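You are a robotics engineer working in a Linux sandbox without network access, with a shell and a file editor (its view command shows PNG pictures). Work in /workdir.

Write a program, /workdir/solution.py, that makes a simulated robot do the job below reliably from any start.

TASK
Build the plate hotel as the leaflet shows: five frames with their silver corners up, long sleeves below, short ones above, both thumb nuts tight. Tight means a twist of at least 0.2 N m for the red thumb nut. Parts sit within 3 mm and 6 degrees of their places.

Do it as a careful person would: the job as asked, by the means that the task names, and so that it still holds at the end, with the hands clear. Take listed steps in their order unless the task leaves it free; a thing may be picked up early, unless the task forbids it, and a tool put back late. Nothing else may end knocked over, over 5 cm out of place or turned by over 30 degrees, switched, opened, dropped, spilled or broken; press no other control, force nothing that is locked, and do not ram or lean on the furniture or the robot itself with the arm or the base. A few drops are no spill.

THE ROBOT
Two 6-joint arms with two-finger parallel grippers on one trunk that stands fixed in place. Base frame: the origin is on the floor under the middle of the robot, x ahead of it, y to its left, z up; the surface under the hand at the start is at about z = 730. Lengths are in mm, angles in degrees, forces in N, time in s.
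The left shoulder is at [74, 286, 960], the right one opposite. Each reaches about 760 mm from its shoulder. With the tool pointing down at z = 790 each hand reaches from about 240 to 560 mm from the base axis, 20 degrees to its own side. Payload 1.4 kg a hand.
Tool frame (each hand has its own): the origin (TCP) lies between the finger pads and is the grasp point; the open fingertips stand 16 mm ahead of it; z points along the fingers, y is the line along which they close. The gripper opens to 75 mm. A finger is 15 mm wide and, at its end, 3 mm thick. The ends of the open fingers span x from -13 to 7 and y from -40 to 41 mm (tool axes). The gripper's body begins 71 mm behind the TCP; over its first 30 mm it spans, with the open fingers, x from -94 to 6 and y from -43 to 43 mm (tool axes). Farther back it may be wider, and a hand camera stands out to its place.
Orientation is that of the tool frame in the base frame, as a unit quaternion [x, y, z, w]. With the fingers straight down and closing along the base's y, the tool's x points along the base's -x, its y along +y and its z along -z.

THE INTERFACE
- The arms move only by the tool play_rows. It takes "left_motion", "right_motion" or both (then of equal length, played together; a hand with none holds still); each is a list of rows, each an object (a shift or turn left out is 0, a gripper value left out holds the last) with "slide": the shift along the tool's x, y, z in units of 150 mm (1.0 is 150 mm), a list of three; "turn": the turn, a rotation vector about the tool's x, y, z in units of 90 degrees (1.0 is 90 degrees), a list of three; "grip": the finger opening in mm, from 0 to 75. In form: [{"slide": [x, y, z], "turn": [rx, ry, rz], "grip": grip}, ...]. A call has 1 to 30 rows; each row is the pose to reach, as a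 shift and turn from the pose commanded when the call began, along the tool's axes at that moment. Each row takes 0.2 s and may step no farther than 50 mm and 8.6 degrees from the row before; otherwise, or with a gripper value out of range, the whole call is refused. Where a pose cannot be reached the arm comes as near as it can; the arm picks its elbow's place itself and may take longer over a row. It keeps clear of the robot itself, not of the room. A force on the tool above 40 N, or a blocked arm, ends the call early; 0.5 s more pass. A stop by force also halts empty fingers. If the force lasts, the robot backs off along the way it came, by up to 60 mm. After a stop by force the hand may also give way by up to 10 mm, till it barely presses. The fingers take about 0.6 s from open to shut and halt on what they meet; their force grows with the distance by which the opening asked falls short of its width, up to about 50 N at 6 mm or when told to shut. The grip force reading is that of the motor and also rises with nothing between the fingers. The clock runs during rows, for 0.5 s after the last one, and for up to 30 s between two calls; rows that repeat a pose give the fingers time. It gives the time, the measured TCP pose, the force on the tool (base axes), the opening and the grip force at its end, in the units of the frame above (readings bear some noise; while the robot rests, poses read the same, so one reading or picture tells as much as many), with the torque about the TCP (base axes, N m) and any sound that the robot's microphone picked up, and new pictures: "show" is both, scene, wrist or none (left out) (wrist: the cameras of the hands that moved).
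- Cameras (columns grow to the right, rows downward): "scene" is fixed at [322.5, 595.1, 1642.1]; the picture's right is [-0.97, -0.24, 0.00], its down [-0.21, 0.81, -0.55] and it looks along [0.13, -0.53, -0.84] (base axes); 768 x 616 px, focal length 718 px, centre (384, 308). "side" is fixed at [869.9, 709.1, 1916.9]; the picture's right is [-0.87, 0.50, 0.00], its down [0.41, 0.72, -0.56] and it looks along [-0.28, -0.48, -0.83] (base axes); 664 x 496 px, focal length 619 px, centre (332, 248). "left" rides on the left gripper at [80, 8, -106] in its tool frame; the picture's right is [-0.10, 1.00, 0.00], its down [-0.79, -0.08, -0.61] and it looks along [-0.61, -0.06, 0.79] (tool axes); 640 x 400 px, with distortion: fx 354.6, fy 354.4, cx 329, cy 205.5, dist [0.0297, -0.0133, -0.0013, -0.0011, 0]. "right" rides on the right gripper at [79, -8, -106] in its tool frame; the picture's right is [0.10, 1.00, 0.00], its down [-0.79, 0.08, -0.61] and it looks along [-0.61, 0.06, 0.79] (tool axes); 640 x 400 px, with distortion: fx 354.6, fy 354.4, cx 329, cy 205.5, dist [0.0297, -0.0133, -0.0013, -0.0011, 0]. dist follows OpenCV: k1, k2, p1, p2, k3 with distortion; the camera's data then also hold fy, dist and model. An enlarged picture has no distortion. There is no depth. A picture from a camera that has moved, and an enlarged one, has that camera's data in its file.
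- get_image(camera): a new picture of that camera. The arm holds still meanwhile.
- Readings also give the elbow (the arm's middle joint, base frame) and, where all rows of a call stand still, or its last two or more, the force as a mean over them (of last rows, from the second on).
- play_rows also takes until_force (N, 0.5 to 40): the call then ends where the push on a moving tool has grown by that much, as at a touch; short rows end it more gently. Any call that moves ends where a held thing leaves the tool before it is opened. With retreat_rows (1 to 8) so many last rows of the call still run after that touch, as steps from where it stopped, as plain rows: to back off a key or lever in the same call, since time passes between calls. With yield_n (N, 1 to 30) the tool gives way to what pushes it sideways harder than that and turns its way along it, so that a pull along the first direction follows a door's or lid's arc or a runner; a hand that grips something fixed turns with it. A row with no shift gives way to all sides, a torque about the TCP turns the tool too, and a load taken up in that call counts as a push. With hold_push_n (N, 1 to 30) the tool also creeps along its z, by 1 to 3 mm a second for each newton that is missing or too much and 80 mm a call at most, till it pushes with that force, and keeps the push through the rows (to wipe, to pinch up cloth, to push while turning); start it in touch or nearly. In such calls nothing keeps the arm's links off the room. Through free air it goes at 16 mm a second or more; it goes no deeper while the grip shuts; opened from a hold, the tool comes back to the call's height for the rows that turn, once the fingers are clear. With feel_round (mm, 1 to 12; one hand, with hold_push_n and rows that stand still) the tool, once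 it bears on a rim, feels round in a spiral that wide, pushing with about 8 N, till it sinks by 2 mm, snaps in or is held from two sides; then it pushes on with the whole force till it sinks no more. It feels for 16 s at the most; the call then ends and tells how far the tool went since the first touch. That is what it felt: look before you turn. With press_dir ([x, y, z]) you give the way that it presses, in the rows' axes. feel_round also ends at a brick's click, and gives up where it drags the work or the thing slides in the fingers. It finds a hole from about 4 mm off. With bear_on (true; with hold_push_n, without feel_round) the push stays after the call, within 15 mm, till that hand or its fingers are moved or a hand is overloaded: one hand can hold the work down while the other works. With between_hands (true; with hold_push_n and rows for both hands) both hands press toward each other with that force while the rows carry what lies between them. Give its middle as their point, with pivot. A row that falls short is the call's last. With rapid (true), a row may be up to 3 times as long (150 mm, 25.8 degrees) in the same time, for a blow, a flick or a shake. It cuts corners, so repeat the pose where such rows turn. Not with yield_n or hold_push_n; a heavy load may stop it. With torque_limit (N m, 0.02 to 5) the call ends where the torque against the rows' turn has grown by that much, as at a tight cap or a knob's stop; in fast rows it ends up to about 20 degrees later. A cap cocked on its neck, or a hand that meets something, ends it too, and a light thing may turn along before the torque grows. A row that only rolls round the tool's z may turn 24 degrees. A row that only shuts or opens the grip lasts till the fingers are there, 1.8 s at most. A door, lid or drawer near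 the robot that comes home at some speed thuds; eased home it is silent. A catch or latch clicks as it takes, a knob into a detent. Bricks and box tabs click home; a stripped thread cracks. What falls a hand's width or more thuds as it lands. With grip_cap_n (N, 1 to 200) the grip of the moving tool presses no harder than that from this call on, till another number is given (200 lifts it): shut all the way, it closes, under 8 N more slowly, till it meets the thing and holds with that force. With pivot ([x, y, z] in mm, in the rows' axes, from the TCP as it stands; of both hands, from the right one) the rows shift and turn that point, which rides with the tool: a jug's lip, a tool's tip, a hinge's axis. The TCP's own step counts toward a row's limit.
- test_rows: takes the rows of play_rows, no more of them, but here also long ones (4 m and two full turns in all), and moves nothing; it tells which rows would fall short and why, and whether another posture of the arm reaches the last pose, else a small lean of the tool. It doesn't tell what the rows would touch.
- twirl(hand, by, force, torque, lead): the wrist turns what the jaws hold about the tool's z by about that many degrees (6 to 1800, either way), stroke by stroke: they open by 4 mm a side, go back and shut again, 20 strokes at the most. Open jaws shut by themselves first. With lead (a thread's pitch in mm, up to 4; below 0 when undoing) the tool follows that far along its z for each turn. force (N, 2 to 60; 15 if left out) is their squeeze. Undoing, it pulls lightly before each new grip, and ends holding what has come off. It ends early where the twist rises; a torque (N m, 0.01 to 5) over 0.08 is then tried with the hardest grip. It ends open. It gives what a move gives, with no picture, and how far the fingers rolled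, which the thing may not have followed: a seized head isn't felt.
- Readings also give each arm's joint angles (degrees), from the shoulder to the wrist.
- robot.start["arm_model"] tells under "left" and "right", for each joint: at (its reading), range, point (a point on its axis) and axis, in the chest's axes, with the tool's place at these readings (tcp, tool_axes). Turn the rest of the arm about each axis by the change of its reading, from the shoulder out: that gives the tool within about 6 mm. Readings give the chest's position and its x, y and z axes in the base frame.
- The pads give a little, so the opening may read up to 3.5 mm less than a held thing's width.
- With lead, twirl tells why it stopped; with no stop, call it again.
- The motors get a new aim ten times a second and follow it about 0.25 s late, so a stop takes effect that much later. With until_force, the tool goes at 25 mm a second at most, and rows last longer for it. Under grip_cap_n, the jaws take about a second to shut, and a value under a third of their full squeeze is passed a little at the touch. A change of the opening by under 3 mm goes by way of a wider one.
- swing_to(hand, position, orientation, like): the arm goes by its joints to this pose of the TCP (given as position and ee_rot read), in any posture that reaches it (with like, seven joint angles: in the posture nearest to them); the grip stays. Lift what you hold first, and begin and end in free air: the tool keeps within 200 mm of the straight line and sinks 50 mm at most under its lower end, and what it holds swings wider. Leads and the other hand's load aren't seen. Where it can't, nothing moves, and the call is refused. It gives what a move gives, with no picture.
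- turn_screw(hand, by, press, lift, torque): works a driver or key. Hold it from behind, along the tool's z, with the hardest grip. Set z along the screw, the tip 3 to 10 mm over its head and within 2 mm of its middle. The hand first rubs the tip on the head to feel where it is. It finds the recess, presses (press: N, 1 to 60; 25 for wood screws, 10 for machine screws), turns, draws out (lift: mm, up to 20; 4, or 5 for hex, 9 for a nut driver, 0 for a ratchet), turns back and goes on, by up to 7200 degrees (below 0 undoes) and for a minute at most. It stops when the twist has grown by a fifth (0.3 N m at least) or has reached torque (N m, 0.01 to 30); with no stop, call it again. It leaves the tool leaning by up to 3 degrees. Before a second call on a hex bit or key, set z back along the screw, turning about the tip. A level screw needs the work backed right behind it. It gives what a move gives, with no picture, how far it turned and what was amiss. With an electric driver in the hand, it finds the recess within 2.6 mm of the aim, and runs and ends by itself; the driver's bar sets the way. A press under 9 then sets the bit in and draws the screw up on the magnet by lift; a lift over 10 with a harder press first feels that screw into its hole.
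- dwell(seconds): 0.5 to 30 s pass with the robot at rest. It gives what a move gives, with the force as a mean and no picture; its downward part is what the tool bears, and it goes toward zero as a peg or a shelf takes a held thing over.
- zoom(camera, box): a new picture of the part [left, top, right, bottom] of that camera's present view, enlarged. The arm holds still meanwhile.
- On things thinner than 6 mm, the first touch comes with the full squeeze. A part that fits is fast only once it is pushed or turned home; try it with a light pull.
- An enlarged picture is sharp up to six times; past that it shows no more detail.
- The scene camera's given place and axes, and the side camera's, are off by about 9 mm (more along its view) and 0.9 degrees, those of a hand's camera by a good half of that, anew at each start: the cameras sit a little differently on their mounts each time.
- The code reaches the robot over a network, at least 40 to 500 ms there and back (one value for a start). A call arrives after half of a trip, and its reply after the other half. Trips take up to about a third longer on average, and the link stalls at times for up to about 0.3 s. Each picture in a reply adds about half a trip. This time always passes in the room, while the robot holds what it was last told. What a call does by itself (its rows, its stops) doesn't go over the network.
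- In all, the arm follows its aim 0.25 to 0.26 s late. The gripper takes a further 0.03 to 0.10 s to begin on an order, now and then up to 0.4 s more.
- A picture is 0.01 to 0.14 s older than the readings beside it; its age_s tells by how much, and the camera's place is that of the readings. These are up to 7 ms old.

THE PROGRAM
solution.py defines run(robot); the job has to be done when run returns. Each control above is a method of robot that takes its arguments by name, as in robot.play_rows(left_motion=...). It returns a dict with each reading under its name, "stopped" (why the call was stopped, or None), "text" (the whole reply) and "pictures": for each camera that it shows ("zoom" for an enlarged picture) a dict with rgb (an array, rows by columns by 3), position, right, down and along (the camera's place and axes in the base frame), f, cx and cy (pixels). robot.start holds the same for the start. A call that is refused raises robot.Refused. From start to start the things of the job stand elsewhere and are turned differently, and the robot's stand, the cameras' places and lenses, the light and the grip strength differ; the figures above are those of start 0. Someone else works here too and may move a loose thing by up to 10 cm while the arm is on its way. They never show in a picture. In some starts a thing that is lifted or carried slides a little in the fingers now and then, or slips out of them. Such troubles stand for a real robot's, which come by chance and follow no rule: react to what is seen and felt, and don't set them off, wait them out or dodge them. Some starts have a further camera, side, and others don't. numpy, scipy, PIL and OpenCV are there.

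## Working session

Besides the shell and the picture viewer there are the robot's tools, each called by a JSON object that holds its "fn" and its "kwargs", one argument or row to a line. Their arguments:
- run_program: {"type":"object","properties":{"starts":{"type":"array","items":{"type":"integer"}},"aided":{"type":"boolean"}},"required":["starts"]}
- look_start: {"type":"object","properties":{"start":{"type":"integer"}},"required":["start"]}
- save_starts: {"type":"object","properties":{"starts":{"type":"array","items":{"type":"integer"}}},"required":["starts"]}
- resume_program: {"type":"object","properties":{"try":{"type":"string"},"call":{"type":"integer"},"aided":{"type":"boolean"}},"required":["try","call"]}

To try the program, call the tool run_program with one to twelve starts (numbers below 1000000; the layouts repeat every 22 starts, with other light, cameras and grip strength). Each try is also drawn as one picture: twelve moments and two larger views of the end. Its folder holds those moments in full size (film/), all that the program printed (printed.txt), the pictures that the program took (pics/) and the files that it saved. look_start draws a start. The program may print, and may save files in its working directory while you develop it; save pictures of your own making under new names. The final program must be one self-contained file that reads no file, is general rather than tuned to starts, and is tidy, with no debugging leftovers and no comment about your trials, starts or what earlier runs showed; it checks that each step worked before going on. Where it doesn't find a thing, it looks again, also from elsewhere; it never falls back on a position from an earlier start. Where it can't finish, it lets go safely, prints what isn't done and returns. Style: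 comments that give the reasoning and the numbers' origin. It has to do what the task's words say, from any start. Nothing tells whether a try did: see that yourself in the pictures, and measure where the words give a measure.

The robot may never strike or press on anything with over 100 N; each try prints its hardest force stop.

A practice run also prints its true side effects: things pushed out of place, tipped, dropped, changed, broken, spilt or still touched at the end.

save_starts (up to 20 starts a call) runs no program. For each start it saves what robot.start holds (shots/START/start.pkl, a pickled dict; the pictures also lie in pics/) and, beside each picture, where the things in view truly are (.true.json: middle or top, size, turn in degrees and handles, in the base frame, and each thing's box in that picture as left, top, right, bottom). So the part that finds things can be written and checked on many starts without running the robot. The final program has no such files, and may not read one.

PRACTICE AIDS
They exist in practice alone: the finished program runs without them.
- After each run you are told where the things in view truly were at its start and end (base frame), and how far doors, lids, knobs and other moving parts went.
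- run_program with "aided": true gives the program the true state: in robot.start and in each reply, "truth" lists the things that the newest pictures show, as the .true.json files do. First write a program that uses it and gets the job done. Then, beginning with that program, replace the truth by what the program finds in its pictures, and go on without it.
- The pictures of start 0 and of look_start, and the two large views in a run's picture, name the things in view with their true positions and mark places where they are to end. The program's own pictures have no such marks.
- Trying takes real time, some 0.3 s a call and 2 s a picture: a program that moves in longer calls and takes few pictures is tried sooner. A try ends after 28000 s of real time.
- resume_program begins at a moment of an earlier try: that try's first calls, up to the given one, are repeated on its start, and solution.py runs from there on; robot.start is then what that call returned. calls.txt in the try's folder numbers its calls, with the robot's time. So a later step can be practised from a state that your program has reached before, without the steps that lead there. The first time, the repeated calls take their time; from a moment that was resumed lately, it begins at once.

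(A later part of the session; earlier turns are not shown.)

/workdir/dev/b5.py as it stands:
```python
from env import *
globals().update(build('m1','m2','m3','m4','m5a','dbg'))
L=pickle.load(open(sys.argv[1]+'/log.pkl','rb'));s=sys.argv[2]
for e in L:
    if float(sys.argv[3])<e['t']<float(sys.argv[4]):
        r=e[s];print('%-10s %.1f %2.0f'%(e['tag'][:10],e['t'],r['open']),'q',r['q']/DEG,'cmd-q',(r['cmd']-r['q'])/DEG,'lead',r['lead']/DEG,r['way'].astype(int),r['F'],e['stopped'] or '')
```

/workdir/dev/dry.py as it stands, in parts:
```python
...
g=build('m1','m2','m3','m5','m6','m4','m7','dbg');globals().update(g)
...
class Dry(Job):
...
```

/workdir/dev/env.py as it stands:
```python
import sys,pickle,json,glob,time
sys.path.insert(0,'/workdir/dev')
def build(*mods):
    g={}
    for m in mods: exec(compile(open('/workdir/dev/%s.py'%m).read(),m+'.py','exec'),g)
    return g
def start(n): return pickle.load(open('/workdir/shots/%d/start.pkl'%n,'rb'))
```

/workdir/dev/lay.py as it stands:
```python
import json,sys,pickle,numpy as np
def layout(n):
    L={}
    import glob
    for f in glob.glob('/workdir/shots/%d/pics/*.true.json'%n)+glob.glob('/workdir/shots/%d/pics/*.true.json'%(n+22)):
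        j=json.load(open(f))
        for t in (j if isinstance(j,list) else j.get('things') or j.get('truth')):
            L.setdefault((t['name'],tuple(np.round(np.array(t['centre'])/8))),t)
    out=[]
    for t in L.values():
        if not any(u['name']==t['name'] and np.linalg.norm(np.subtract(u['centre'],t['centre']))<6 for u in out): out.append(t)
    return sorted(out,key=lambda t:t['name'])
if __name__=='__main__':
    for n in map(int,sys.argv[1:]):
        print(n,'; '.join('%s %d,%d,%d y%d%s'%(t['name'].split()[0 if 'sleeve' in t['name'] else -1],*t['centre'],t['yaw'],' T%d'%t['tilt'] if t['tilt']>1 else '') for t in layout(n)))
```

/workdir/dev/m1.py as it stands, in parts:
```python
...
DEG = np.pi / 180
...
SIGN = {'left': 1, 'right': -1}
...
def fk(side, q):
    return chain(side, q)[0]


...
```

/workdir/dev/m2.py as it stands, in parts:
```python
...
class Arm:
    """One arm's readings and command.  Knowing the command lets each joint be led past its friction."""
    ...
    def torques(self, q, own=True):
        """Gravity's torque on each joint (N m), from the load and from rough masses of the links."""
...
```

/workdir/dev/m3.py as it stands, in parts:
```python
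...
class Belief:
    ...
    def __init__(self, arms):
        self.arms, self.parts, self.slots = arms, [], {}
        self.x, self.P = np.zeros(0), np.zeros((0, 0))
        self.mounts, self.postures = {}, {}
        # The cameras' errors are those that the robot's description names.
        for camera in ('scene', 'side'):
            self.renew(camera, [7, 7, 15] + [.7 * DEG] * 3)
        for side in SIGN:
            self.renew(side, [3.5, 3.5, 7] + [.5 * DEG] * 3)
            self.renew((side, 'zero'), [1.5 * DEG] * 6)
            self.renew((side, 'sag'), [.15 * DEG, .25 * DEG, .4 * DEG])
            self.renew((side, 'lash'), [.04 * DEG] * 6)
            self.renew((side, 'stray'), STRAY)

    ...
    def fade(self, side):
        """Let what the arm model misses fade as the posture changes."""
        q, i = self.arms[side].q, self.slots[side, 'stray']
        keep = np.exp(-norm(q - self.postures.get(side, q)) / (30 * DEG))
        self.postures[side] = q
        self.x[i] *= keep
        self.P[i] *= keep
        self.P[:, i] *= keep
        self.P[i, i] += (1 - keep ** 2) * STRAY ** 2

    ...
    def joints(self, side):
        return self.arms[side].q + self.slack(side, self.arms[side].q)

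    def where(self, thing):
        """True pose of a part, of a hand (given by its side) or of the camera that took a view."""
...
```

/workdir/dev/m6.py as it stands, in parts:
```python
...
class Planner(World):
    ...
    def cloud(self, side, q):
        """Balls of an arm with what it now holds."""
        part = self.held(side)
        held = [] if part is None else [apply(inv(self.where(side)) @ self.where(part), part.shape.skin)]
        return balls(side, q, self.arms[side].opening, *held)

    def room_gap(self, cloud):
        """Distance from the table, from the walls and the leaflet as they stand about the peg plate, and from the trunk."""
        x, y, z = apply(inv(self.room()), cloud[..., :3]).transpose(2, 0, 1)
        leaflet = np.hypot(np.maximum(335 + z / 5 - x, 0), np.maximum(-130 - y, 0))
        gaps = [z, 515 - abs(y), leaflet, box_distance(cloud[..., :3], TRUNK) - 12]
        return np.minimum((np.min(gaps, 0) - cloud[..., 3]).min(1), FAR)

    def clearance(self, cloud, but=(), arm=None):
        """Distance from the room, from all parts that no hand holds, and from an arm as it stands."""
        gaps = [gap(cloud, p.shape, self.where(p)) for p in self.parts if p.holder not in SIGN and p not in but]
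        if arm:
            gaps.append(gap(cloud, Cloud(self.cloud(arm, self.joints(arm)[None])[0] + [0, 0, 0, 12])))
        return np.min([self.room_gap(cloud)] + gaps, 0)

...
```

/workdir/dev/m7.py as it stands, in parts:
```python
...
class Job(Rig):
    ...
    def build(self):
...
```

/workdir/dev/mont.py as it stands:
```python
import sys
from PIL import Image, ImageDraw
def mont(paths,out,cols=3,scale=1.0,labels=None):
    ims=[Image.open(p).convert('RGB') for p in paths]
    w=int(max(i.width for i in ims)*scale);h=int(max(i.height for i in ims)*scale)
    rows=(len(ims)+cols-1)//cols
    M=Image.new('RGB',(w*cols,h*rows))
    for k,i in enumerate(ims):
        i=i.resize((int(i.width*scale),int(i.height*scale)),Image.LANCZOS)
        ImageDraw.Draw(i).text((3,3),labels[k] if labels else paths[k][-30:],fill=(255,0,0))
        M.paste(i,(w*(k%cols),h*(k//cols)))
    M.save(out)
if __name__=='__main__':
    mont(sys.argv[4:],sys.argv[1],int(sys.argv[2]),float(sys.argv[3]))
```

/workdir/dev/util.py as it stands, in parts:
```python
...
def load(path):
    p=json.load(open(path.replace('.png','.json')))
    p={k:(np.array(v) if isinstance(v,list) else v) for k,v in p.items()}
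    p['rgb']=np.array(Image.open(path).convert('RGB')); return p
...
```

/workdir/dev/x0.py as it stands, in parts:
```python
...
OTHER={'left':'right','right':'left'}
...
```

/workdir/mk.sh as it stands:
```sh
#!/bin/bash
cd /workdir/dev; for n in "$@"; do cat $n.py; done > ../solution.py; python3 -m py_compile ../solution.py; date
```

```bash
                say('  sure', sure, 'left', left, 'moved', norm(apply(world.where(part), holes) - before).max())  # DEV
                if left < 1.3 and norm(apply(world.where(part), holes) - before).max() < 5:
                    break
            # A part that has missed stops on the rod's tip.  A nut drops only 5 mm before its thread bites.
            self.sink(side, apply(world.where(part), holes)[:, 2].max() - TABLE - ROD_TOP + (8 if kind == 'nut' else 11), 6)
            sunk = TABLE + ROD_TOP - apply(world.where(part), holes)[:, 2].max()
            say('  sunk', sunk, (self.arms[side].lag() - self.arms[side].way * FRICTION) / DEG)  # DEV
            if sunk > (3 if kind == 'nut' else 5.5):
                break
            self.go(side, shifted(world.where(side), 12 * UP), 8, free=False)
        else:
            raise Mishap('the %s does not go on its rod' % NAMES[kind])
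        if kind == 'nut':
            return self.screw(side, held(), azimuth)
        opening, top, grip = grasp.width + 14, world.top(side), held()
        foot = world.depth(side, grip, kind, azimuth, opening)
        self.go(side, at(foot), 12, free=False)
        say('  down to', foot, 'seat', top, world.where(part)[2, 3] - TABLE, (self.arms[side].lag() - self.arms[side].way * FRICTION) / DEG)  # DEV
        self.let_go(side, opening, world.seat(kind, side, top, azimuth), (.4, .3, .2, .3), world.base())
        say('  sound', self.reply['text'][-150:].split('\n')[-1])  # DEV
        self.go(side, world.seat(kind, side, ROD_TOP + 12, azimuth) @ grip, 20, free=False)
        self.confirm(part, side)

    def confirm(self, part, side):
        """See that a part has reached its seat."""
        world = self.world
        world.loosen(world.base(), 1, 0, .5)
        for camera in [OTHER[side]] + [name for name in self.views if name != OTHER[side]]:
            view = self.look(camera)
            world.see(view, world.base())
            fit = world.see(view, part, .55)
            show(self, view, 'confirm')  # DEV
            if fit.taken:
                return
        say('NOT CONFIRMED')  # DEV

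    def screw(self, side, held, azimuth):
        """Turn a nut down stroke by stroke."""
        world, arm = self.world, self.arms[side]
        first, last = world.stroke(side, held)
        foot, top = ROD_TOP - 5., world.top(side)

        def turn(a, b, foot, **options):
            azimuths = np.linspace(a, b, int(abs(b - a) / (7.5 * DEG)) + 2)[1:]
            self.follow({side: ik(side, world.seat('nut', side, foot, azimuths) @ held)[0]}, **options)

        self.park(OTHER[side])
        self.grip([side], 0, grip_cap_n=15)
        turn(azimuth, last, foot - 3, free=False)
        self.let_go(side, 42, world.seat('nut', side, foot), (.3, 1, 0, .3), world.base())
        turned = azimuth - last
        while turned < 7.5 * 2 * np.pi:
            foot = max(ROD_TOP - 5 - 1.25 * turned / (2 * np.pi), top)
            turn(last, first, foot)
            self.grip([side], 0)
            turn(first, last, foot - 1, free=False)
            turned += first - last
            say('  turned', turned / DEG, arm.opening, self.reply[side + '_gripper_force'], (arm.lag() - arm.way * FRICTION) / DEG, self.reply[side + '_wrist_torque'], self.reply['text'][-150:].split('\n')[-1])  # DEV
            self.grip([side], 42)
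        self.grip([side], 42, grip_cap_n=200)
        self.go(side, shifted(world.where(side), 30 * UP), 15)
        self.tight.add(side)

    # -- the whole

    def step(self):
        """Do the next thing: make room, move the base, fetch a part nearer, or fit one."""
        world = self.world
        self.survey('scene')
        kind = ORDER[len(world.stack())]
        if not world.loose(kind):
            self.tour(LOOKOUTS)
            if not world.loose(kind):
                raise Mishap('no %s is to be found' % NAMES[kind])
        goal, chores = world.station()
        keep = [(Slab('dark', [(-125, 125, -75, 75, 0, 218)], [], 8), T) for T in (world.where(world.base()), goal) if T is not None]
        if chores:
            return self.fetch(chores[0], SIGN, keep)
        if goal is not None:
            return self.carry_base(goal)
        sides = [side for side in SIGN if world.top(side) <= world.top(OTHER[side])]
        best = {(part, side): world.best_hold(part, side) for part in world.loose(kind) for side in SIGN}
        # Of parts that come in pairs, each arm takes first what the other could not use.
        worth = lambda part, side: (min(best[part, side][0], 200) + norm(world.middle(part) - root(side)) / 50
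                                    - (kind != 'frame') * min(best[part, OTHER[side]][0], 200) / 3)
        part, side = min(((part, side) for part in world.loose(kind) for side in sides), key=lambda pair: worth(*pair))
        hold = best[part, side][1]
        if hold is None:
            return self.fetch(part, [side], keep)
        if hold.blockers:
            return self.fetch(hold.blockers[0], SIGN, keep + [(Cloud(hold.cloud), np.eye(4))])
        self.take(hold)
        self.thread(side, hold.grasp)

    def recover(self):
        world = self.world
        for side, arm in self.arms.items():
            if arm.astray:
                self.take_charge(side)
        raise SystemExit  # DEV

    def build(self):
        self.get_ready()
        for _ in range(60):
            if len(self.tight) == 2:
                break
            try:
                self.step()
            except Mishap as mishap:
                print('At %.0f s: %s.' % (self.reply['t'], mishap))
                self.recover()
        self.park(*SIGN)


def run(robot):
    job = Job(robot)
    try:  # DEV
        job.build()
    except SystemExit:  # DEV
        pass  # DEV
    finally:  # DEV
        finish(job)  # DEV
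E
cat > dbg.py <<'E'


import pickle,time,os
np.set_printoptions(precision=2,suppress=True,linewidth=220,legacy='1.25')
LOG=[];NPIC=[0];FITS=[];TRUTH=[];NOW=[0];T0=time.process_time()
OUT=[None]
def say(*a):
    if OUT[0] is None: OUT[0]=open('say.txt','w')
    print('%6.1f'%NOW[0],*[round(float(x),2) if isinstance(x,(float,np.floating)) else x for x in a],file=OUT[0],flush=True)
def log(rig):
    NOW[0]=rig.reply['t']
    LOG.append(dict(t=rig.reply['t'],stopped=rig.reply['stopped'],**{s:dict(q=a.q,cmd=a.command,way=a.way,lead=a.lead(a.q),open=a.opening,F=rig.reply[s+'_ft_force'],M=rig.reply[s+'_wrist_torque']) for s,a in rig.arms.items()}))
    txt=rig.reply['text']
    for w in ('thud','crack','click','short','Sound','sound'):
        if w in txt: say('  TEXT',txt[max(0,txt.find(w)-60):txt.find(w)+140].replace('\n',' | '));break
def finish(job):
    pickle.dump(LOG,open('log.pkl','wb'));say('END cpu',time.process_time()-T0);print('stack',len(job.world.stack()),'tight',job.tight,'t',job.reply['t'])
KIND={'hotel base':'base','plate frame':'frame','long sleeve':'long','short sleeve':'short','red thumb nut':'nut'}
HALFH={'base':107,'frame':9,'long':20,'short':12,'nut':8,'plate':3}
def show(rig,view,name=''):
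    B=rig.world
    txt=' '.join('%s%s%.2f/%.2f'%('rod' if isinstance(f,RodFit) else p.kind[:2],'' if f.taken else '!',f.good,f.share) for p,f in FITS if f.share>.15 and (name or p.holder in SIGN or not f.taken))
    draw(B,view,view.camera+name)
    if TRUTH and (name or view.camera in SIGN):
        for k,e,t in compare(B,TRUTH,True)[0]:
            if e is not None and (k=='base' or t['centre'][2]>775): txt+=' |%s %s'%(k,e)
    say('    pic',NPIC[0],view.camera,name,txt)
def draw(B,view,name=None,hulls=False,save=True):
    im=cv2.resize((255*(view.rgb/255.)**.7).astype(np.uint8),None,fx=2,fy=2,interpolation=cv2.INTER_CUBIC)
    if hulls: im[cv2.resize(np.uint8(np.isfinite(B.depths(view,[]))),None,fx=2,fy=2)>0,0]=200
    for p,f in FITS:
        if not hasattr(f,'trace'): continue
        uv=f.trace.uv if hasattr(f,'rod') else view.px(apply(f.T,f.trace.X))
        for u,m in zip(uv,f.met): cv2.circle(im,tuple(int(v) for v in (u*2+.5)*16),16,((0,255,0) if f.taken else (255,160,0)) if m else (255,0,0),-1,cv2.LINE_AA,4)
        cv2.putText(im,'%s %.2f/%.2f'%(p.kind[:2],f.good,f.share),tuple(int(v) for v in uv.mean(0)*2+[12,-12]),0,.5,(255,0,255),1,cv2.LINE_AA)
    FITS.clear()
    if save: NPIC[0]+=1;cv2.imwrite('d%03d_%s.jpg'%(NPIC[0],name or view.camera),im[...,::-1],[cv2.IMWRITE_JPEG_QUALITY,75])
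    return im
def compare(B,truth,held=False):
    """match parts to truth; returns text"""
    out=[];left=[p for p in B.parts if not held or p.kind=='base' or p.holder in SIGN]
    for t in truth:
        k=KIND.get(t['name']);L=[p for p in left if p.kind==k]
        d=lambda p:apply(B.where(p),[0,0,HALFH[k]])-t['centre']
        p=min(L,key=lambda p:norm(d(p))) if L else None
        if p is None or norm(d(p))>(15 if held else 40): out.append((k,None,t));continue
        left.remove(p);T=B.where(p)
        out.append((k,np.r_[d(p),wrap(yaw_of(T)/DEG-t['yaw'],180) if k in('frame','base') else np.arccos(abs(T[2,2]))/DEG-t['tilt']],t))
    return out,[p for p in left if p.kind!='plate']
E
cat > dry.py <<'E'
"""offline dry run: perfect arms, perfect belief"""
from env import *
import io,contextlib
g=build('m1','m2','m3','m5','m6','m4','m7','dbg');globals().update(g)
from lay import layout
g['show']=lambda *a:None
PLATE=[(409,30),(410,30),(410,30),(360,-70),(460,-20),(409,30),(360,30),(409,30),(410,30),(310,30),(409,-20),(360,-20),(409,30),(410,-70),(409,30),(409,30),(410,30),(360,-20),(360,30),(409,-70),(409,-20),(310,30)]
class F: taken=True
class Dry(Job):
    def __init__(s,n,seed=0):
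        st=start(n);s.robot=None
        class R: start=st
        super().__init__(R);w=s.world;s.rows=0;s.ev=[];s.worst=99
        w.see=w.see_rod=lambda *a,**k:F;w.see_fingers=lambda v:F;w.survey=lambda v:list(w.parts);w.slack=lambda side,q:0*q
        w.put(Part('plate'),flat(*PLATE[n%22],np.pi/2),(0,));rng=np.random.default_rng(seed)
        L=layout(n%22);mv=rng.integers(len(L)) if seed else -1
        for i,t in enumerate(L):
            k=KIND[t['name']];c=np.array(t['centre'],float)
            R_=about(2,t['yaw']*DEG)
            if t['tilt']>45: R_=about(2,LY[n%22]*DEG)@about(1,np.pi/2)
            p=Part(k);w.put(p,pose(c-R_[:,2]*HALFH[k],R_),(0,))
            if i==mv: moved=p
        if seed:
            for _ in range(200):
                a=rng.uniform(0,7);T=shifted(w.where(moved),rng.uniform(50,100)*np.array([np.cos(a),np.sin(a),0]));T[2,3]-=w.floor(w.middle(moved))-TABLE if moved.kind!='base' else 0
                if w.on_table(apply(T,moved.shape.skin),15).all() and all(gap(spread(moved.shape.skin,T[None]),TOWER if o.kind=='base' else o.shape,w.where(o))[0]>12 and (moved.kind!='base' or gap(spread(o.shape.skin,w.where(o)[None]),TOWER,T)[0]>12) for o in w.parts if o is not moved) and min(bearing(x,T[:3,3])[0] for x in SIGN)<max(690,min(bearing(x,w.where(moved)[:3,3])[0] for x in SIGN)):
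                    w.put(moved,T,(0,));s.ev.append('[%s>%d,%d]'%(moved.kind,*T[:2,3]));break
    def take_charge(s,side): s.arms[side].astray=False
    def look(s,c): return s.views[c]
    def zoom(s,c,*a): return s.views[c]
    def follow(s,paths,grip=None,free=True,**o):
        for side,p in paths.items():
            p=np.array(p);s.rows+=len(p)+4
            if (p<LOW).any() or (p>HIGH).any(): say('LIMIT',side,(p.min(0)/DEG,p.max(0)/DEG));s.ev.append('LIMIT')
            s.arms[side].q=s.arms[side].command=p[-1]
            if grip is not None: s.arms[side].opening=grip
        NOW[0]=s.rows*.2
    def grip(s,sides,opening,**o):
        for side in sides: s.arms[side].opening=opening or s.width
    def nudge(s,side,step,rows=1): s.arms[side].q=s.arms[side].q+step
    def take(s,h): s.width=h.grasp.width;s.ev.append('%s%s%d'%(h.side[0].upper(),h.part.kind[0],round(np.arccos(-(h.stance@h.grasp.coming)[2,2])/DEG)));super().take(h)
    def set_down(s,*a): s.ev[-1]='('+s.ev[-1]+')';super().set_down(*a)
    def carry_base(s,T): s.width=8;s.ev.append('BASE%d,%d,%d'%(*T[:2,3],yaw_of(T)/DEG));super().carry_base(T)
LY={0:0,1:0,6:0,12:0}
def lying_yaws():
    for n in LY:
        s=start(n+22 if n==12 else n);arms={k:Arm(k,s) for k in SIGN};B=World(arms);V={k:View(k,p) for k,p in s['pictures'].items()}
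        for k in SIGN: B.mounts[k]=inv(arms[k].read_pose)@V[k].given;B.see_fingers(V[k])
        for k in ('scene','side','left','right'):
            if k in V: B.survey(V[k])
        print(n,[(p.kind,np.arctan2(*B.where(p)[1::-1,2])/DEG) for p in B.parts if abs(B.where(p)[2,2])<.7])
if __name__=='__main__':
    if sys.argv[1]=='y': lying_yaws();sys.exit()
    for a in sys.argv[1:]:
        n,seed=(list(map(int,a.split(':')))+[0])[:2];g['OUT'][0]=open('/tmp/dry_%s.txt'%a,'w');t0=time.time();j=Dry(n,seed);buf=io.StringIO()
        try:
            with contextlib.redirect_stdout(buf): j.build()
        except SystemExit: pass
        print(a,'OK' if len(j.tight)==2 else 'FAIL '+buf.getvalue().strip(),'%ds cpu%d'%(j.rows*.2,time.time()-t0),' '.join(j.ev),flush=True)
E
python3 dry.py y
```

```text
0 [('long', -1.2089476198878366)]
1 [('long', 3.22985700550663)]
6 [('short', 179.64119590939092)]
12 [('short', 10.98306125678743)]
```

```bash
cd /workdir/dev; export OMP_NUM_THREADS=1 OPENBLAS_NUM_THREADS=1; timeout 500 python3 dry.py 9 2 2>&1 | tail -20; head -30 /tmp/dry_9.txt
```

```text
Traceback (most recent call last):
  File "/workdir/dev/dry.py", line 57, in <module>
    with contextlib.redirect_stdout(buf): j.build()
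                                          ~~~~~~~^^
  File "m7.py", line 340, in build
    self.get_ready()
    ~~~~~~~~~~~~~~^^
  File "m7.py", line 60, in get_ready
    self.park(*SIGN)
    ~~~~~~~~~^^^^^^^
  File "m7.py", line 37, in park
    self.travel(side, self.posture(side, PARKED))
    ~~~~~~~~~~~^^^^^^^^^^^^^^^^^^^^^^^^^^^^^^^^^^
  File "m4.py", line 81, in travel
    self.follow({side: paced(side, self.world.route(side, q), 36.)}, **options)
                                   ~~~~~~~~~~~~~~~~^^^^^^^^^
  File "m6.py", line 188, in route
    vias, cost = self.postures(side, np.r_[vias[1:], upright])
                 ~~~~~~~~~~~~~^^^^^^^^^^^^^^^^^^^^^^^^^^^^^^^^
TypeError: 'dict' object is not callable
```

```bash
cd /workdir/dev; export OMP_NUM_THREADS=1 OPENBLAS_NUM_THREADS=1; sed -i 's/self.mounts, self.postures = {}, {}/self.mounts, self.faded = {}, {}/; s/self.postures.get(side, q)/self.faded.get(side, q)/; s/self.postures\[side\] = q/self.faded[side] = q/' m3.py; timeout 500 python3 dry.py 9 2 2>&1 | tail -20; head -30 /tmp/dry_9.txt
```

```text
9 OK 819s cpu26 (Ll38) Lf34 Rl38 Ll38 Rf34 Rl38 Ll38 Lf34 Rs38 Ls38 Rf40 Rs38 Ls38 (Rf40) Lf34 Rn38 Ln38
2 OK 827s cpu25 (Rl56) BASE520,0,90 Lf34 Rl38 Ll38 Rf34 Rl38 Ll38 Lf40 Ls38 Rs38 Rf40 Ls50 Rs50 Lf40 Ln38 Rn38
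  31.2 station 0 [454.   6.] -90.0 21.3 stay 21.3 [('long', array([552., -61.]), 3.0)]
  31.2 fetch to [ 340. -100.  730.] -51.27
  31.2 take long left [552. -61. 730.] cost 2.6 tilt 38.0 width 18.0
  38.4    trim [ 0. -0.  0.] [0. 0. 0.]
  38.4   shut 18.0 0.1
  49.4 station 0 [454.   6.] -90.0 0.0 stay 0.0 []
  49.4 take frame left [405. 304. 730.] cost 6.72 tilt 34.0 width 47
  56.8    trim [ 0. -0.  0.] [-0. -0.  0.]
  56.8   shut 47 0.1
  68.6    trim [-0. -0. -1. -0. -0. -1.] [-0.  0.  0.]
  68.6   sure True left 0.4 moved 0.0
  68.6   sunk 11.1 [ 0.   -1.62  0.66  1.71 -0.33  0.55]
  71.0   down to 119.05 seat 14 119.05 [ 0.    0.83  0.64  1.86 -0.33  0.59]
  71.0   sound chest axes: [[1.0, -0.0004, 0.0], [0.0004, 1.0, 0.0], [0.0, 0.0, 1.0]]
  73.2 station 0 [454.   6.] -90.0 0.0 stay 0.0 []
  73.2 take long right [ 323. -147.  730.] cost 3.11 tilt 38.0 width 18.0
  81.2    trim [-0. -0. -0.] [ 0. -0.  0.]
  81.2   shut 18.0 0.1
  91.8    trim [ 0.  0. -1.] [-0.  0. -0.]
  91.8   sure True left 0.4 moved 0.0
  91.8   sunk 11.38 [ 0.   -2.38  0.05  0.13  0.   -0.  ]
  94.8   down to 93.83 seat 26 93.83 [ 0.    0.06  0.05  0.14 -0.    0.  ]
  94.8   sound chest axes: [[1.0, -0.0004, 0.0], [0.0004, 1.0, 0.0], [0.0, 0.0, 1.0]]
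  97.2 station 0 [454.   6.] -90.0 0.0 stay 0.0 []
  97.2 take long left [315.  80. 736.] cost 2.51 tilt 38.0 width 18.0
 105.6    trim [-0. -0.  0.] [ 0. -0. -0.]
 105.6   shut 18.0 0.1
 116.2    trim [ 0. -0. -1.] [ 0. -0.  0.]
 116.2   sure True left 0.4 moved 0.0
 116.2   sunk 11.39 [ 0.   -2.41  0.05  0.13  0.   -0.  ]
```

```bash
cd /workdir/dev; export OMP_NUM_THREADS=1 OPENBLAS_NUM_THREADS=1; (python3 dry.py $(seq 0 21) > /tmp/dry_all.txt 2>&1 &) ; cd ..; cat > all.sh <<'E'
#!/bin/bash
cd /workdir; ./mk.sh m1 m2 m3 m5 m6 m4 m7 dbg
E
chmod +x all.sh; ./all.sh
```

```text
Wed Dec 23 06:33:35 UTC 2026
```

{"fn": "run_program", "kwargs": {
  "starts": [9,2],
  "aided": true
}}

```text
start 9: the program ran to its end; ended at 66 s after 37 calls; force stops 0; side effects: hotel sleeve0 is still touched; picture: runs/015_start9/film.png
truly, at the start (base frame, mm): hotel base middle [454.0, 6.0, 837.0], turned -90.0 degrees; plate frame middle [539.0, 243.0, 739.0], turned -85.0 degrees; long sleeve middle [552.0, -61.0, 750.0], turned 6.0 degrees; long sleeve middle [315.0, 80.0, 756.0], turned 40.0 degrees; plate frame middle [688.0, -276.0, 739.0], turned 72.0 degrees; long sleeve middle [582.0, 18.0, 750.0], turned 32.0 degrees; long sleeve middle [323.0, -147.0, 750.0], turned -149.0 degrees; plate frame middle [405.0, 304.0, 739.0], turned -86.0 degrees; short sleeve middle [367.0, -21.0, 742.0], turned -81.0 degrees; short sleeve middle [228.0, 103.0, 742.0], turned 135.0 degrees; plate frame middle [405.0, -220.0, 739.0], turned -89.0 degrees; short sleeve middle [259.0, -235.0, 742.0], turned 166.0 degrees; short sleeve middle [597.0, -61.0, 742.0], turned -68.0 degrees; plate frame middle [278.0, 267.0, 739.0], turned -85.0 degrees; red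 thumb nut middle [590.0, -124.0, 738.0], turned 159.0 degrees; red thumb nut middle [312.0, -202.0, 738.0], turned -153.0 degrees
truly, at the end (base frame, mm): hotel base middle [454.0, 6.0, 837.0], turned -90.0 degrees; plate frame middle [539.0, 243.0, 739.0], turned -85.0 degrees; long sleeve middle [553.0, -61.0, 806.0], turned 6.0 degrees; long sleeve middle [315.0, 80.0, 756.0], turned 40.0 degrees; plate frame middle [688.0, -276.0, 739.0], turned 72.0 degrees; long sleeve middle [582.0, 18.0, 750.0], turned 32.0 degrees; long sleeve middle [323.0, -147.0, 750.0], turned -149.0 degrees; plate frame middle [405.0, 304.0, 739.0], turned -86.0 degrees; short sleeve middle [367.0, -21.0, 742.0], turned -81.0 degrees; short sleeve middle [228.0, 103.0, 742.0], turned 135.0 degrees; plate frame middle [405.0, -220.0, 739.0], turned -89.0 degrees; short sleeve middle [259.0, -235.0, 742.0], turned 166.0 degrees; short sleeve middle [597.0, -61.0, 742.0], turned -68.0 degrees; plate frame middle [278.0, 267.0, 739.0], turned -85.0 degrees; red thumb nut middle [590.0, -124.0, 738.0], turned 159.0 degrees; red thumb nut middle [312.0, -202.0, 738.0], turned -153.0 degrees
At 66 s: there is no clear way for the right arm.
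stack 0 tight set() t 65.8

start 2: the program ran to its end; ended at 139 s after 80 calls; force stops 0; side effects: none; picture: runs/015_start2/film.png
truly, at the start (base frame, mm): hotel base middle [523.0, 40.0, 837.0], turned -87.0 degrees; plate frame middle [661.0, 323.0, 739.0], turned -94.0 degrees; long sleeve middle [416.0, -181.0, 750.0], turned 7.0 degrees; long sleeve middle [388.0, -136.0, 750.0], turned 177.0 degrees; plate frame middle [605.0, -234.0, 739.0], turned 82.0 degrees; long sleeve middle [677.0, -5.0, 750.0], turned 51.0 degrees; long sleeve middle [370.0, -182.0, 750.0], turned 132.0 degrees; plate frame middle [533.0, 345.0, 739.0], turned 89.0 degrees; short sleeve middle [434.0, -29.0, 748.0], turned 52.0 degrees; short sleeve middle [413.0, 51.0, 748.0], turned -85.0 degrees; plate frame middle [427.0, -317.0, 739.0], turned 48.0 degrees; short sleeve middle [623.0, 124.0, 742.0], turned 51.0 degrees; short sleeve middle [678.0, 59.0, 742.0], turned 77.0 degrees; plate frame middle [385.0, 305.0, 739.0], turned -115.0 degrees; red thumb nut middle [437.0, -130.0, 738.0], turned 146.0 degrees; red thumb nut middle [301.0, -4.0, 738.0], turned -161.0 degrees
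truly, at the end (base frame, mm): hotel base middle [498.0, -5.0, 840.0], turned -92.0 degrees; plate frame middle [661.0, 323.0, 739.0], turned -94.0 degrees; long sleeve middle [416.0, -181.0, 750.0], turned 7.0 degrees; long sleeve middle [388.0, -136.0, 750.0], turned 177.0 degrees; plate frame middle [605.0, -234.0, 739.0], turned 82.0 degrees; long sleeve middle [326.0, 58.0, 750.0], turned 66.0 degrees; long sleeve middle [370.0, -182.0, 750.0], turned 132.0 degrees; plate frame middle [533.0, 345.0, 739.0], turned 89.0 degrees; short sleeve middle [325.0, -55.0, 742.0], turned -7.0 degrees; short sleeve middle [413.0, 51.0, 748.0], turned -85.0 degrees; plate frame middle [427.0, -317.0, 739.0], turned 48.0 degrees; short sleeve middle [623.0, 124.0, 742.0], turned 51.0 degrees; short sleeve middle [678.0, 59.0, 742.0], turned 77.0 degrees; plate frame middle [393.0, 241.0, 739.0], turned -125.0 degrees; red thumb nut middle [437.0, -130.0, 738.0], turned 146.0 degrees; red thumb nut middle [301.0, -4.0, 738.0], turned -161.0 degrees
At 139 s: the frame is not where it was.
stack 0 tight set() t 139.2
```

```bash
cd /workdir; cat /tmp/dry_all.txt; cat runs/015_start9/say.txt | cut -c1-200; cat runs/015_start2/say.txt | tail -n +20 | cut -c1-260
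```

```text
0 OK 872s cpu24 (Rf34) (Ll10) BASE519,0,90 Lf40 Rl38 Ll38 Lf40 Rl38 Ll0 Rf40 Ls38 Rs38 Lf40 Rs38 Ls38 (Rf45) Rf40 Rn38 Ln38
1 OK 846s cpu22 (Rl20) BASE520,-30,90 Lf40 Ll50 Rl38 Rf40 Ll38 Rl0 Lf40 Ls38 Rs38 Lf40 Rs38 Ls38 (Rf50) Rf40 Rn38 LIMIT Ln38 LIMIT
2 OK 827s cpu26 (Rl56) BASE520,0,90 Lf34 Rl38 Ll38 Rf34 Rl38 Ll38 Lf40 Ls38 Rs38 Rf40 Ls50 Rs50 Lf40 Ln38 Rn38
3 FAIL At 0 s: there is no clear way for the right arm. 69s cpu5 Lf40 Rl38
4 FAIL At 0 s: the right hand cannot reach so far. 709s cpu27 (Lf34) BASE570,120,108 (Rs54) (Rl58) BASE570,0,90 Lf40 Ll38 Rl38 Rf40 Rl38 Ll38 Lf40 Rs38 Ls38 Lf40 Rs38 Ls50 (Rf50) Rf40 Rn38
5 FAIL At 0 s: the right hand cannot reach so far. 597s cpu22 BASE519,30,90 Lf34 Rl38 Ll38 Lf40 Rl38 Ll38 Rf40 Rs38 Ls38 Lf40 Rs38 Ls38 Rf40 Rn38
6 OK 861s cpu27 (Ll38) (Rl38) (Ls20) Rf40 Rl44 Ll38 Lf34 Rl38 Ll38 Rf40 Ls38 Rs10 Lf40 Ls38 Rs38 (Rf40) Lf34 Rn38 LIMIT Ln38 LIMIT LIMIT LIMIT
7 FAIL At 0 s: the left hand cannot reach so far. 846s cpu25 (Rf34) BASE519,-30,90 Lf40 Rl38 Ll38 Rf34 Rl38 Ll38 Lf40 Ls50 Rs38 Lf40 Ls38 Rs38 (Rf50) Rf34 Rn38 LIMIT Rn38 (LIMIT) Ln38
8 OK 823s cpu25 (Ll38) BASE520,0,90 Lf40 Ll38 Rl38 Lf40 Ll38 Rl38 Rf40 Rs38 Ls38 Lf40 Rs38 Ls38 Rf50 Ln38 Rn38
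9 OK 819s cpu28 (Ll38) Lf34 Rl38 Ll38 Rf34 Rl38 Ll38 Lf34 Rs38 Ls38 Rf40 Rs38 Ls38 (Rf40) Lf34 Rn38 Ln38
10 FAIL At 0 s: the right hand cannot reach so far. 568s cpu21 Lf40 Rl38 Ll38 Rf40 Rl38 Ll38 Lf40 Rs38 Ls38 Lf40 Rs38 Ls38 Rf40 Rn38
11 FAIL At 0 s: there is no clear way for the right arm. 82s cpu6 (Ls38) Rf34 Rl38
   0.0     pic 1 scene  fi0.92/1.00 fi0.93/1.00
   0.0     pic 2 side  
   0.0     pic 3 right  
   0.0     pic 4 left  
  10.7     pic 5 left  fi0.91/1.00 |base [11.89 -3.48  0.02 -0.25]
  14.2     pic 6 left  fi0.97/1.00 |base [12.24 -3.09  0.02 -0.32]
  18.1     pic 7 left  fi0.97/1.00 |base [11.94 -2.43  0.02 -0.32]
  22.6     pic 8 left  fi0.93/1.00 |base [12.2  -2.53  0.02 -0.35]
  28.6     pic 9 right  fi1.00/1.00 nu!0.00/0.17 |base [ 9.78 -4.47  0.02 -0.74]
  31.9     pic 10 right  fi0.98/1.00 |base [ 9.1  -6.    0.03 -0.89]
  35.8     pic 11 right  fi0.97/1.00 fr!0.55/0.40 |base [ 7.6  -7.58  0.03 -1.13]
  40.2     pic 12 right  fi0.94/1.00 |base [ 7.17 -7.9   0.04 -1.19]
  44.0     pic 13 scene  
  44.0     pic 14 right  fi0.98/1.00 |base [ 7.24 -7.1   0.06 -1.16]
  44.0     pic 15 left  fi0.94/1.00 |base [ 7.91 -8.38  0.05 -1.25]
  44.0     pic 16 side  
  44.0     pic 17 scene  
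  44.0 station 0 [461.93  -2.32] 88.74 23.92 stay 23.92 [('long', array([559., -71.]), 3.0)]
  44.0 fetch to [460. 160. 730.] 39.62
  44.0 take long right [558.6  -71.46 729.52] cost 2.81 tilt 38.0 width 18.0
  55.1     pic 18 right  fi0.97/1.00 nu!0.00/0.20 |base [ 7.78 -8.85  0.09 -1.3 ]
  59.3    trim [-1.78  0.58 -2.41] [-0.09  0.36  0.37]
  60.3    trim [-0.82  0.98 -1.29] [-0.35  0.24  0.18]
  61.3    trim [-0.75  1.42 -1.3 ] [-0.54 -0.11  0.85]
  62.5   shut 16.5 56.9
  65.8     pic 19 right  lo0.84/0.59 |base [ 7.79 -8.84  0.09 -1.3 ] |long [ 6.99 -9.99 -0.35  0.21]
  65.8 END cpu 12.42
  42.8 take long right [672.62   1.43 729.26] cost 12.8 tilt 56.0 width 18.0
  53.1     pic 18 right  fi0.98/1.00 |base [-4.47  4.88  0.08  1.22]
  57.0    trim [-2.17 -0.28 -4.59] [-0.06  0.62  0.09]
  57.8    trim [-2.45  1.26 -4.74] [0.1  0.47 0.14]
  58.9    trim [-1.59  0.2  -3.99] [-0.49  0.15  0.01]
  60.1   shut 16.8 57.1
  63.2     pic 19 right  lo0.76/0.65 |base [-4.46  4.88  0.08  1.22] |long [-2.68  7.36  1.17  0.43]
  75.0     pic 20 right  fi0.98/1.00 |base [-4.5   4.61  0.07  1.23]
  75.0     pic 21 scene  
  75.0 station 14 [515.2   0. ] 90.0 65.77 stay 125.26 []
  75.0 carry [518.55  44.63 730.06] [515.2   0.  730. ] 90.0
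  80.9     pic 22 left  fi0.91/1.00 |base [-4.67  4.75  0.06  1.39]
  84.0     pic 23 right  fi0.96/1.00 |base [-5.28  4.41  0.06  1.23]
  88.1   shut [7.7, 7.7]
  91.0   lifted [(array([ 0.22, -1.96, -1.39, -1.44, -0.11,  0.99]), array([-10.6 ,   0.74, -25.34])), (array([ 0.16, -1.42, -1.47, -1.43,  1.46, -0.17]), array([ -9.47,  -2.97, -23.  ]))]
 100.0     pic 24 left  fi0.97/1.00 |base [-8.18  1.43 -3.01  0.64]
 102.6     pic 25 right  fi0.96/1.00 |base [-10.02   5.58  -2.92   0.63]
 102.6     pic 26 scene  sh!0.31/0.88
 102.6 station 0 [488.21   0.82] 88.71 47.07 stay 47.07 [('short', array([428., -27.]), 49.0)]
 102.6 fetch to [320. -60. 730.] -56.62
 102.6 take short left [427.8  -26.8  735.99] cost 49.0 tilt 54.0 width 18.0
 112.2     pic 27 left  fi0.98/1.00 nu!0.37/1.00 |base [-9.88  5.06 -2.92  0.73]
 116.2    trim [-0.44  1.15 -1.94] [0.64 0.24 0.04]
 117.1    trim [ 0.58  1.21 -0.84] [0.29 0.08 0.31]
 117.9    trim [ 0.65  1.55 -1.35] [0.18 0.17 0.52]
 119.0   shut 16.3 57.0
 122.1     pic 28 left  sh1.00/0.64 |base [-9.88  5.06 -2.92  0.73] |short [-0.72  1.87 -0.03  0.59]
 131.6     pic 29 left  fi0.99/1.00 ba!0.60/0.30 lo!0.59/1.00 |base [-10.03   5.25  -2.92   0.73]
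 131.6     pic 30 scene  
 131.6 station 0 [488.15   0.34] 88.79 2.43 stay 2.43 []
 131.6 take frame left [375.65 308.73 730.07] cost 7.56 tilt 34.0 width 47
 139.2     pic 31 left  fi0.95/1.00 fr!0.00/0.76 |base [-9.81  5.   -2.88  0.77]
 139.2 END cpu 26.14
```

```bash
cd /workdir/dev; export OMP_NUM_THREADS=1 OPENBLAS_NUM_THREADS=1; tail -n +13 /tmp/dry_all.txt; grep -h LIMIT /tmp/dry_1.txt /tmp/dry_6.txt | head -4; tail -4 /tmp/dry_3.txt | cut -c1-200; cat > /tmp/t.py <<'E'
import sys;sys.path.insert(0,'/workdir/dev')
from dry import *
g['OUT'][0]=open('/dev/null','w')
j=Dry(3);w=j.world;orig=w.route
def route(side,goal):
    try: return orig(side,goal)
    except Mishap:
        ends=np.array([w.joints(side),goal]);print(side,ends/DEG,fk(side,ends)[:,:3,3],w.clearance(w.cloud(side,ends),arm=OTHER[side]),w.room_gap(w.cloud(side,ends)))
        c=w.cloud(side,ends)
        for p in w.parts: print(p.kind,p.holder if p.holder in SIGN else '',gap(c,p.shape,w.where(p)),end=';')
        raise
w.route=route
j.build()
E
python3 /tmp/t.py; python3 b5.py ../runs/015_start2 right 54 60 2>&1 | tail -12
```

```text
12 FAIL At 0 s: the right hand cannot reach so far. 617s cpu20 (Rl38) BASE519,30,90 Lf34 Ll44 Rl38 Lf40 Ll38 Rl38 Rf40 Rs38 Ls38 Lf40 Ls0 Rs38 Rf40 Rn38
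 616.4 LIMIT right (array([ 30.79,  48.57, -60.26,  80.14,  37.15,  75.86]), array([ 30.79,  52.51, -47.36,  89.1 ,  37.15,  75.86]))
 618.0 LIMIT right (array([ -2.12,  -2.22, -58.38,  73.55,  -4.3 ,  -9.37]), array([30.23, 50.61,  9.08, 88.3 , 35.02, 71.49]))
 644.2 LIMIT right (array([ 36.49,  51.18, -72.98,  82.21,  37.13,  75.73]), array([ 36.49,  59.03, -52.12,  95.22,  37.13,  75.73]))
 645.8 LIMIT right (array([ -2.12,  -2.22, -70.57,  73.92,  -4.35,  -9.43]), array([35.95, 56.89,  9.08, 94.15, 35.03, 71.42]))
  54.0 station 0 [496. -67.] -87.0 30.26 stay 30.26 []
  54.0 take long right [647. -97. 730.] cost 3.77 tilt 38.0 width 18.0
  66.0    trim [ 0.  0. -0.] [ 0. -0.  0.]
  66.0   shut 18.0 0.1
right [[ 21.17  62.48 -38.76  29.53  10.42  13.62]
 [ 18.71  15.37  -2.93  39.56  -0.    -0.  ]] [[ 637.67  -97.67  820.92]
 [ 491.53 -153.89 1003.92]] [12.4  22.45] [30. 30.]
plate  [30. 30.];base  [12.4  22.45];long  [30. 30.];long right [-2. 30.];long  [30. 30.];long  [30. 30.];frame  [30. 30.];frame  [30. 30.];frame  [30. 30.];frame  [30. 30.];frame  [30. 30.];nut  [30. 30.];nut  [30. 30.];short  [30. 30.];short  [30. 30.];short  [30. 30.];short  [30. 30.];At 0 s: there is no clear way for the right arm.
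Traceback (most recent call last):
  File "/workdir/dev/b5.py", line 6, in <module>
    r=e[s];print('%-10s %.1f %2.0f'%(e['tag'][:10],e['t'],r['open']),'q',r['q']/DEG,'cmd-q',(r['cmd']-r['q'])/DEG,'lead',r['lead']/DEG,r['way'].astype(int),r['F'],e['stopped'] or '')
                                     ~^^^^^^^
KeyError: 'tag'
```

```bash
cd /workdir/dev; sed -i "s/print('%-10s %.1f %2.0f'%(e\['tag'\]\[:10\],e\['t'\],r\['open'\])/print('%.1f %2.0f'%(e['t'],r['open'])/" b5.py; python3 b5.py ../runs/015_start2 right 52 64 2>&1 | tail -12;  python3 b5.py ../runs/015_start2 right 86 99 2>&1 | tail -12; tail -n +14 /tmp/dry_all.txt; rm -f /tmp/m.png; python3 mont.py /tmp/m.png 2 0.5 ../runs/015_start2/d018* ../runs/015_start2/d019* ../runs/015_start2/d022* ../runs/015_start2/d028*
```

```text
53.1 36 q [ 21.8   67.13 -36.03   4.47 -16.23 -10.37] cmd-q [ 0.16  1.19 -0.89 -1.41 -0.56 -0.49] lead [-0.07  0.11 -0.25  0.05  0.05 -0.14] [ 1  1 -1 -1 -1 -1] [-4.6, -2.9, 0.5] 
55.3 36 q [ 21.88  72.58 -36.64  -1.   -16.48 -10.19] cmd-q [ 0.42  1.15 -0.63 -1.64 -0.31  0.64] lead [-0.08  0.12 -0.21 -0.5   0.04 -0.06] [ 1  1 -1 -1 -1  1] [-4.3, -3.1, 1.8] 
57.0 36 q [ 22.15  73.43 -36.63  -2.59 -15.87 -10.08] cmd-q [ 0.24  1.47 -0.64 -1.14  0.24  0.65] lead [-0.    0.11 -0.09 -0.66  0.04 -0.02] [ 1  1 -1 -1  1  1] [-4.2, -1.9, 2.6] 
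57.8 36 q [ 22.02  73.39 -36.76  -2.13 -15.88 -10.21] cmd-q [0.11 0.26 0.04 0.84 0.73 0.14] lead [-0.01  0.22 -0.09 -0.59 -0.09  0.01] [ 1  1 -1  1  1  1] [-0.9, -0.6, 0.0] 
58.9 36 q [ 21.97  73.49 -36.69  -2.35 -16.59  -9.75] cmd-q [ 0.04  1.6  -0.16 -0.37 -0.62  0.33] lead [-0.01  0.22 -0.09 -0.59 -0.09  0.01] [ 1  1 -1  1 -1  1] [-0.9, -0.6, 1.3] 
60.1 17 q [ 22.    73.55 -36.84  -2.16 -16.58  -9.74] cmd-q [ 0.01  1.54 -0.01 -0.56 -0.63  0.32] lead [-0.01  0.22 -0.09 -0.59 -0.09  0.01] [ 1  1 -1  1 -1  1] [-1.6, -0.9, 1.2] 
61.6 17 q [ 21.95  73.01 -36.66  -1.3  -16.73  -9.71] cmd-q [ 0.06 -2.31  0.7   0.65 -0.48  0.29] lead [-0.01  0.13 -0.15 -0.79 -0.12  0.01] [ 1 -1  1  1 -1  1] [5.0, 1.6, -1.9] 
63.2 17 q [ 22.07  67.24 -36.84   4.38 -16.26  -9.96] cmd-q [ 0.31 -1.9  -0.68  0.27  0.49 -0.57] lead [-0.01 -0.84 -0.12 -0.26 -0.12  0.01] [ 1 -1 -1  1  1 -1] [-1.4, -0.2, -1.6] 
86.9 40 q [ 28.41  35.6  -10.71  29.56  -1.09   0.92] cmd-q [-0.4   1.47 -1.56  1.37  0.24 -0.81] lead [ 0.02 -0.14 -0.2   0.32 -0.16 -0.01] [-1  1 -1  1  1 -1] [-3.5, -1.4, -1.4] 
88.1  8 q [ 28.31  35.87 -11.44  30.29  -0.63   0.71] cmd-q [-0.31  1.2  -0.84  0.64 -0.21 -0.6 ] lead [-0.03  0.06 -0.63  0.45 -0.16 -0.09] [-1  1 -1  1  1 -1] [-4.1, -3.0, -0.8] 
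91.0  8 q [ 28.08  36.09 -20.18  42.44  -2.37   0.71] cmd-q [-0.14 -4.18 -4.08 -3.03  0.53 -0.79] lead [-0.03 -1.72 -1.86 -2.28 -0.35 -0.04] [-1 -1 -1  1 -1 -1] [-1.9, -0.5, -12.7] 
93.0  8 q [ 24.58  30.17 -10.78  39.42  -2.38   0.54] cmd-q [-0.58 -5.23 -1.14 -5.16  1.48 -0.62] lead [-0.03 -1.62 -1.85 -2.23 -0.35 -0.04] [-1 -1  1 -1  1 -1] [5.2, 2.5, -8.6] 
95.3  8 q [24.3  28.5  -2.01 31.05 -2.65  0.65] cmd-q [-0.3  -1.55 -0.12 -8.5   1.96 -0.75] lead [-0.03 -1.6  -1.85 -2.37 -0.37 -0.03] [-1 -1  1 -1  1 -1] [0.0, 1.0, 1.5] 
97.2  8 q [24.26 28.76 -2.01 31.13 -2.87  0.57] cmd-q [-0.26  2.15  0.88 -5.14  2.27 -0.68] lead [-0.03  0.06 -0.63  0.45 -0.16 -0.09] [-1  1  1 -1  1 -1] [-3.3, -1.7, 7.6] 
98.2 40 q [24.26 29.8  -1.71 26.87 -1.15  0.54] cmd-q [-0.26  1.1   0.58 -0.88  0.55 -0.65] lead [-0.03  0.06 -0.63  0.45 -0.16 -0.09] [-1  1  1 -1  1 -1] [0.7, 0.1, 1.2] 
13 OK 823s cpu22 (Ls38) BASE520,-60,90 Rf40 Rl50 Ll38 Lf40 Rl38 Ll38 Lf40 Rs38 Ls38 Lf40 Rs38 Ls38 Rf45 Rn38 Ln38
```

View /tmp/m.png

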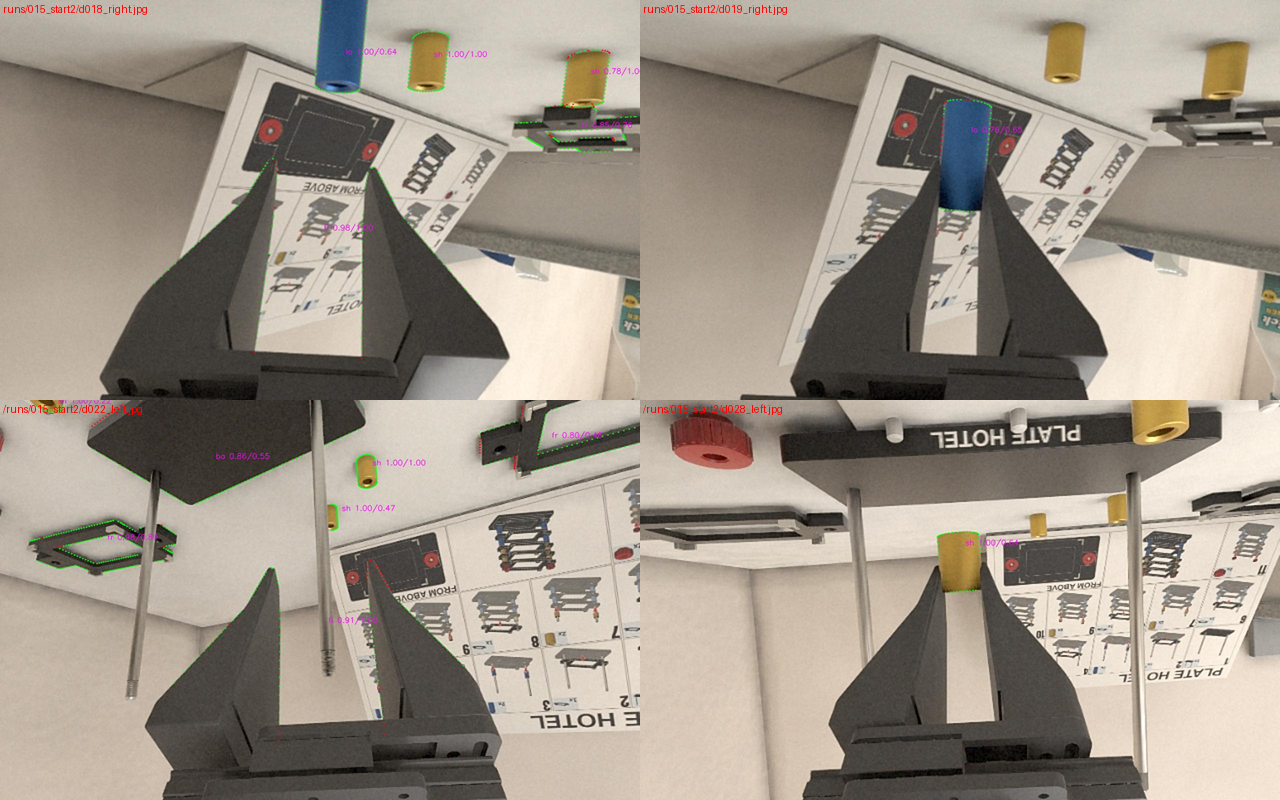

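```bash
cd /workdir/dev; cat > fr.py <<'E'
from env import *
globals().update(build('m1','m2'))
np.set_printoptions(precision=2,suppress=True,linewidth=220)
s0=start(0)
for f in sorted(glob.glob('/workdir/runs/%s/log.pkl'%(sys.argv[1] if sys.argv[1:] else '*'))):
    L=pickle.load(open(f,'rb'))
    if not L or 'left' not in L[0] or 'way' not in L[0]['left']: continue
    for s in SIGN:
        a=Arm(s,s0);D=[]
        for p,e in zip(L,L[1:]):
            r=e[s]
            if r['open']<30 or 44<r['open']<49: continue
            D.append(np.c_[r['q']-p[s]['q'],r['cmd']-r['q'],r['way'],a.torques(r['q'])*DEG])
        D=np.array(D)/DEG;out=''
        for j in range(6):
            d=D[:,j];d=d[(abs(d[:,0])>1)&(np.sign(d[:,0])*d[:,2]>0)]
            if len(d)<6: continue
            w=np.sign(d[:,2]);t=d[:,3];A=np.c_[w,np.ones(len(w))]
            if j in(1,2,3): A=np.c_[A,w*abs(t),t]
            k=np.ones(len(w))
            for _ in range(8): x=np.linalg.lstsq(A*k[:,None],d[:,1]*k,rcond=None)[0];r_=d[:,1]-A@x;k=1/np.sqrt(1+(r_/.2)**2)
            out+=' | j%d n%d %s %.2f'%(j,len(d),x,np.median(abs(r_))*1.48)+(' t%.1f..%.1f'%(t.min(),t.max()) if j in(1,2,3) else '')
        print(f.split('/')[3],s[0],out)
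E
python3 fr.py
```

```text
Traceback (most recent call last):
  File "/workdir/dev/fr.py", line 7, in <module>
    if not L or 'left' not in L[0] or 'way' not in L[0]['left']: continue
                                                   ~~~~^^^^^^^^
TypeError: tuple indices must be integers or slices, not str
```

```bash
cd /workdir/dev; sed -i "s/if not L or 'left' not in L\[0\]/if not L or not isinstance(L[0],dict) or 'left' not in L[0]/" fr.py; python3 fr.py 2>&1 | cut -c1-330
```

```text
Traceback (most recent call last):
  File "/workdir/dev/fr.py", line 16, in <module>
    d=D[:,j];d=d[(abs(d[:,0])>1)&(np.sign(d[:,0])*d[:,2]>0)]
      ~^^^^^
IndexError: too many indices for array: array is 1-dimensional, but 2 were indexed
```

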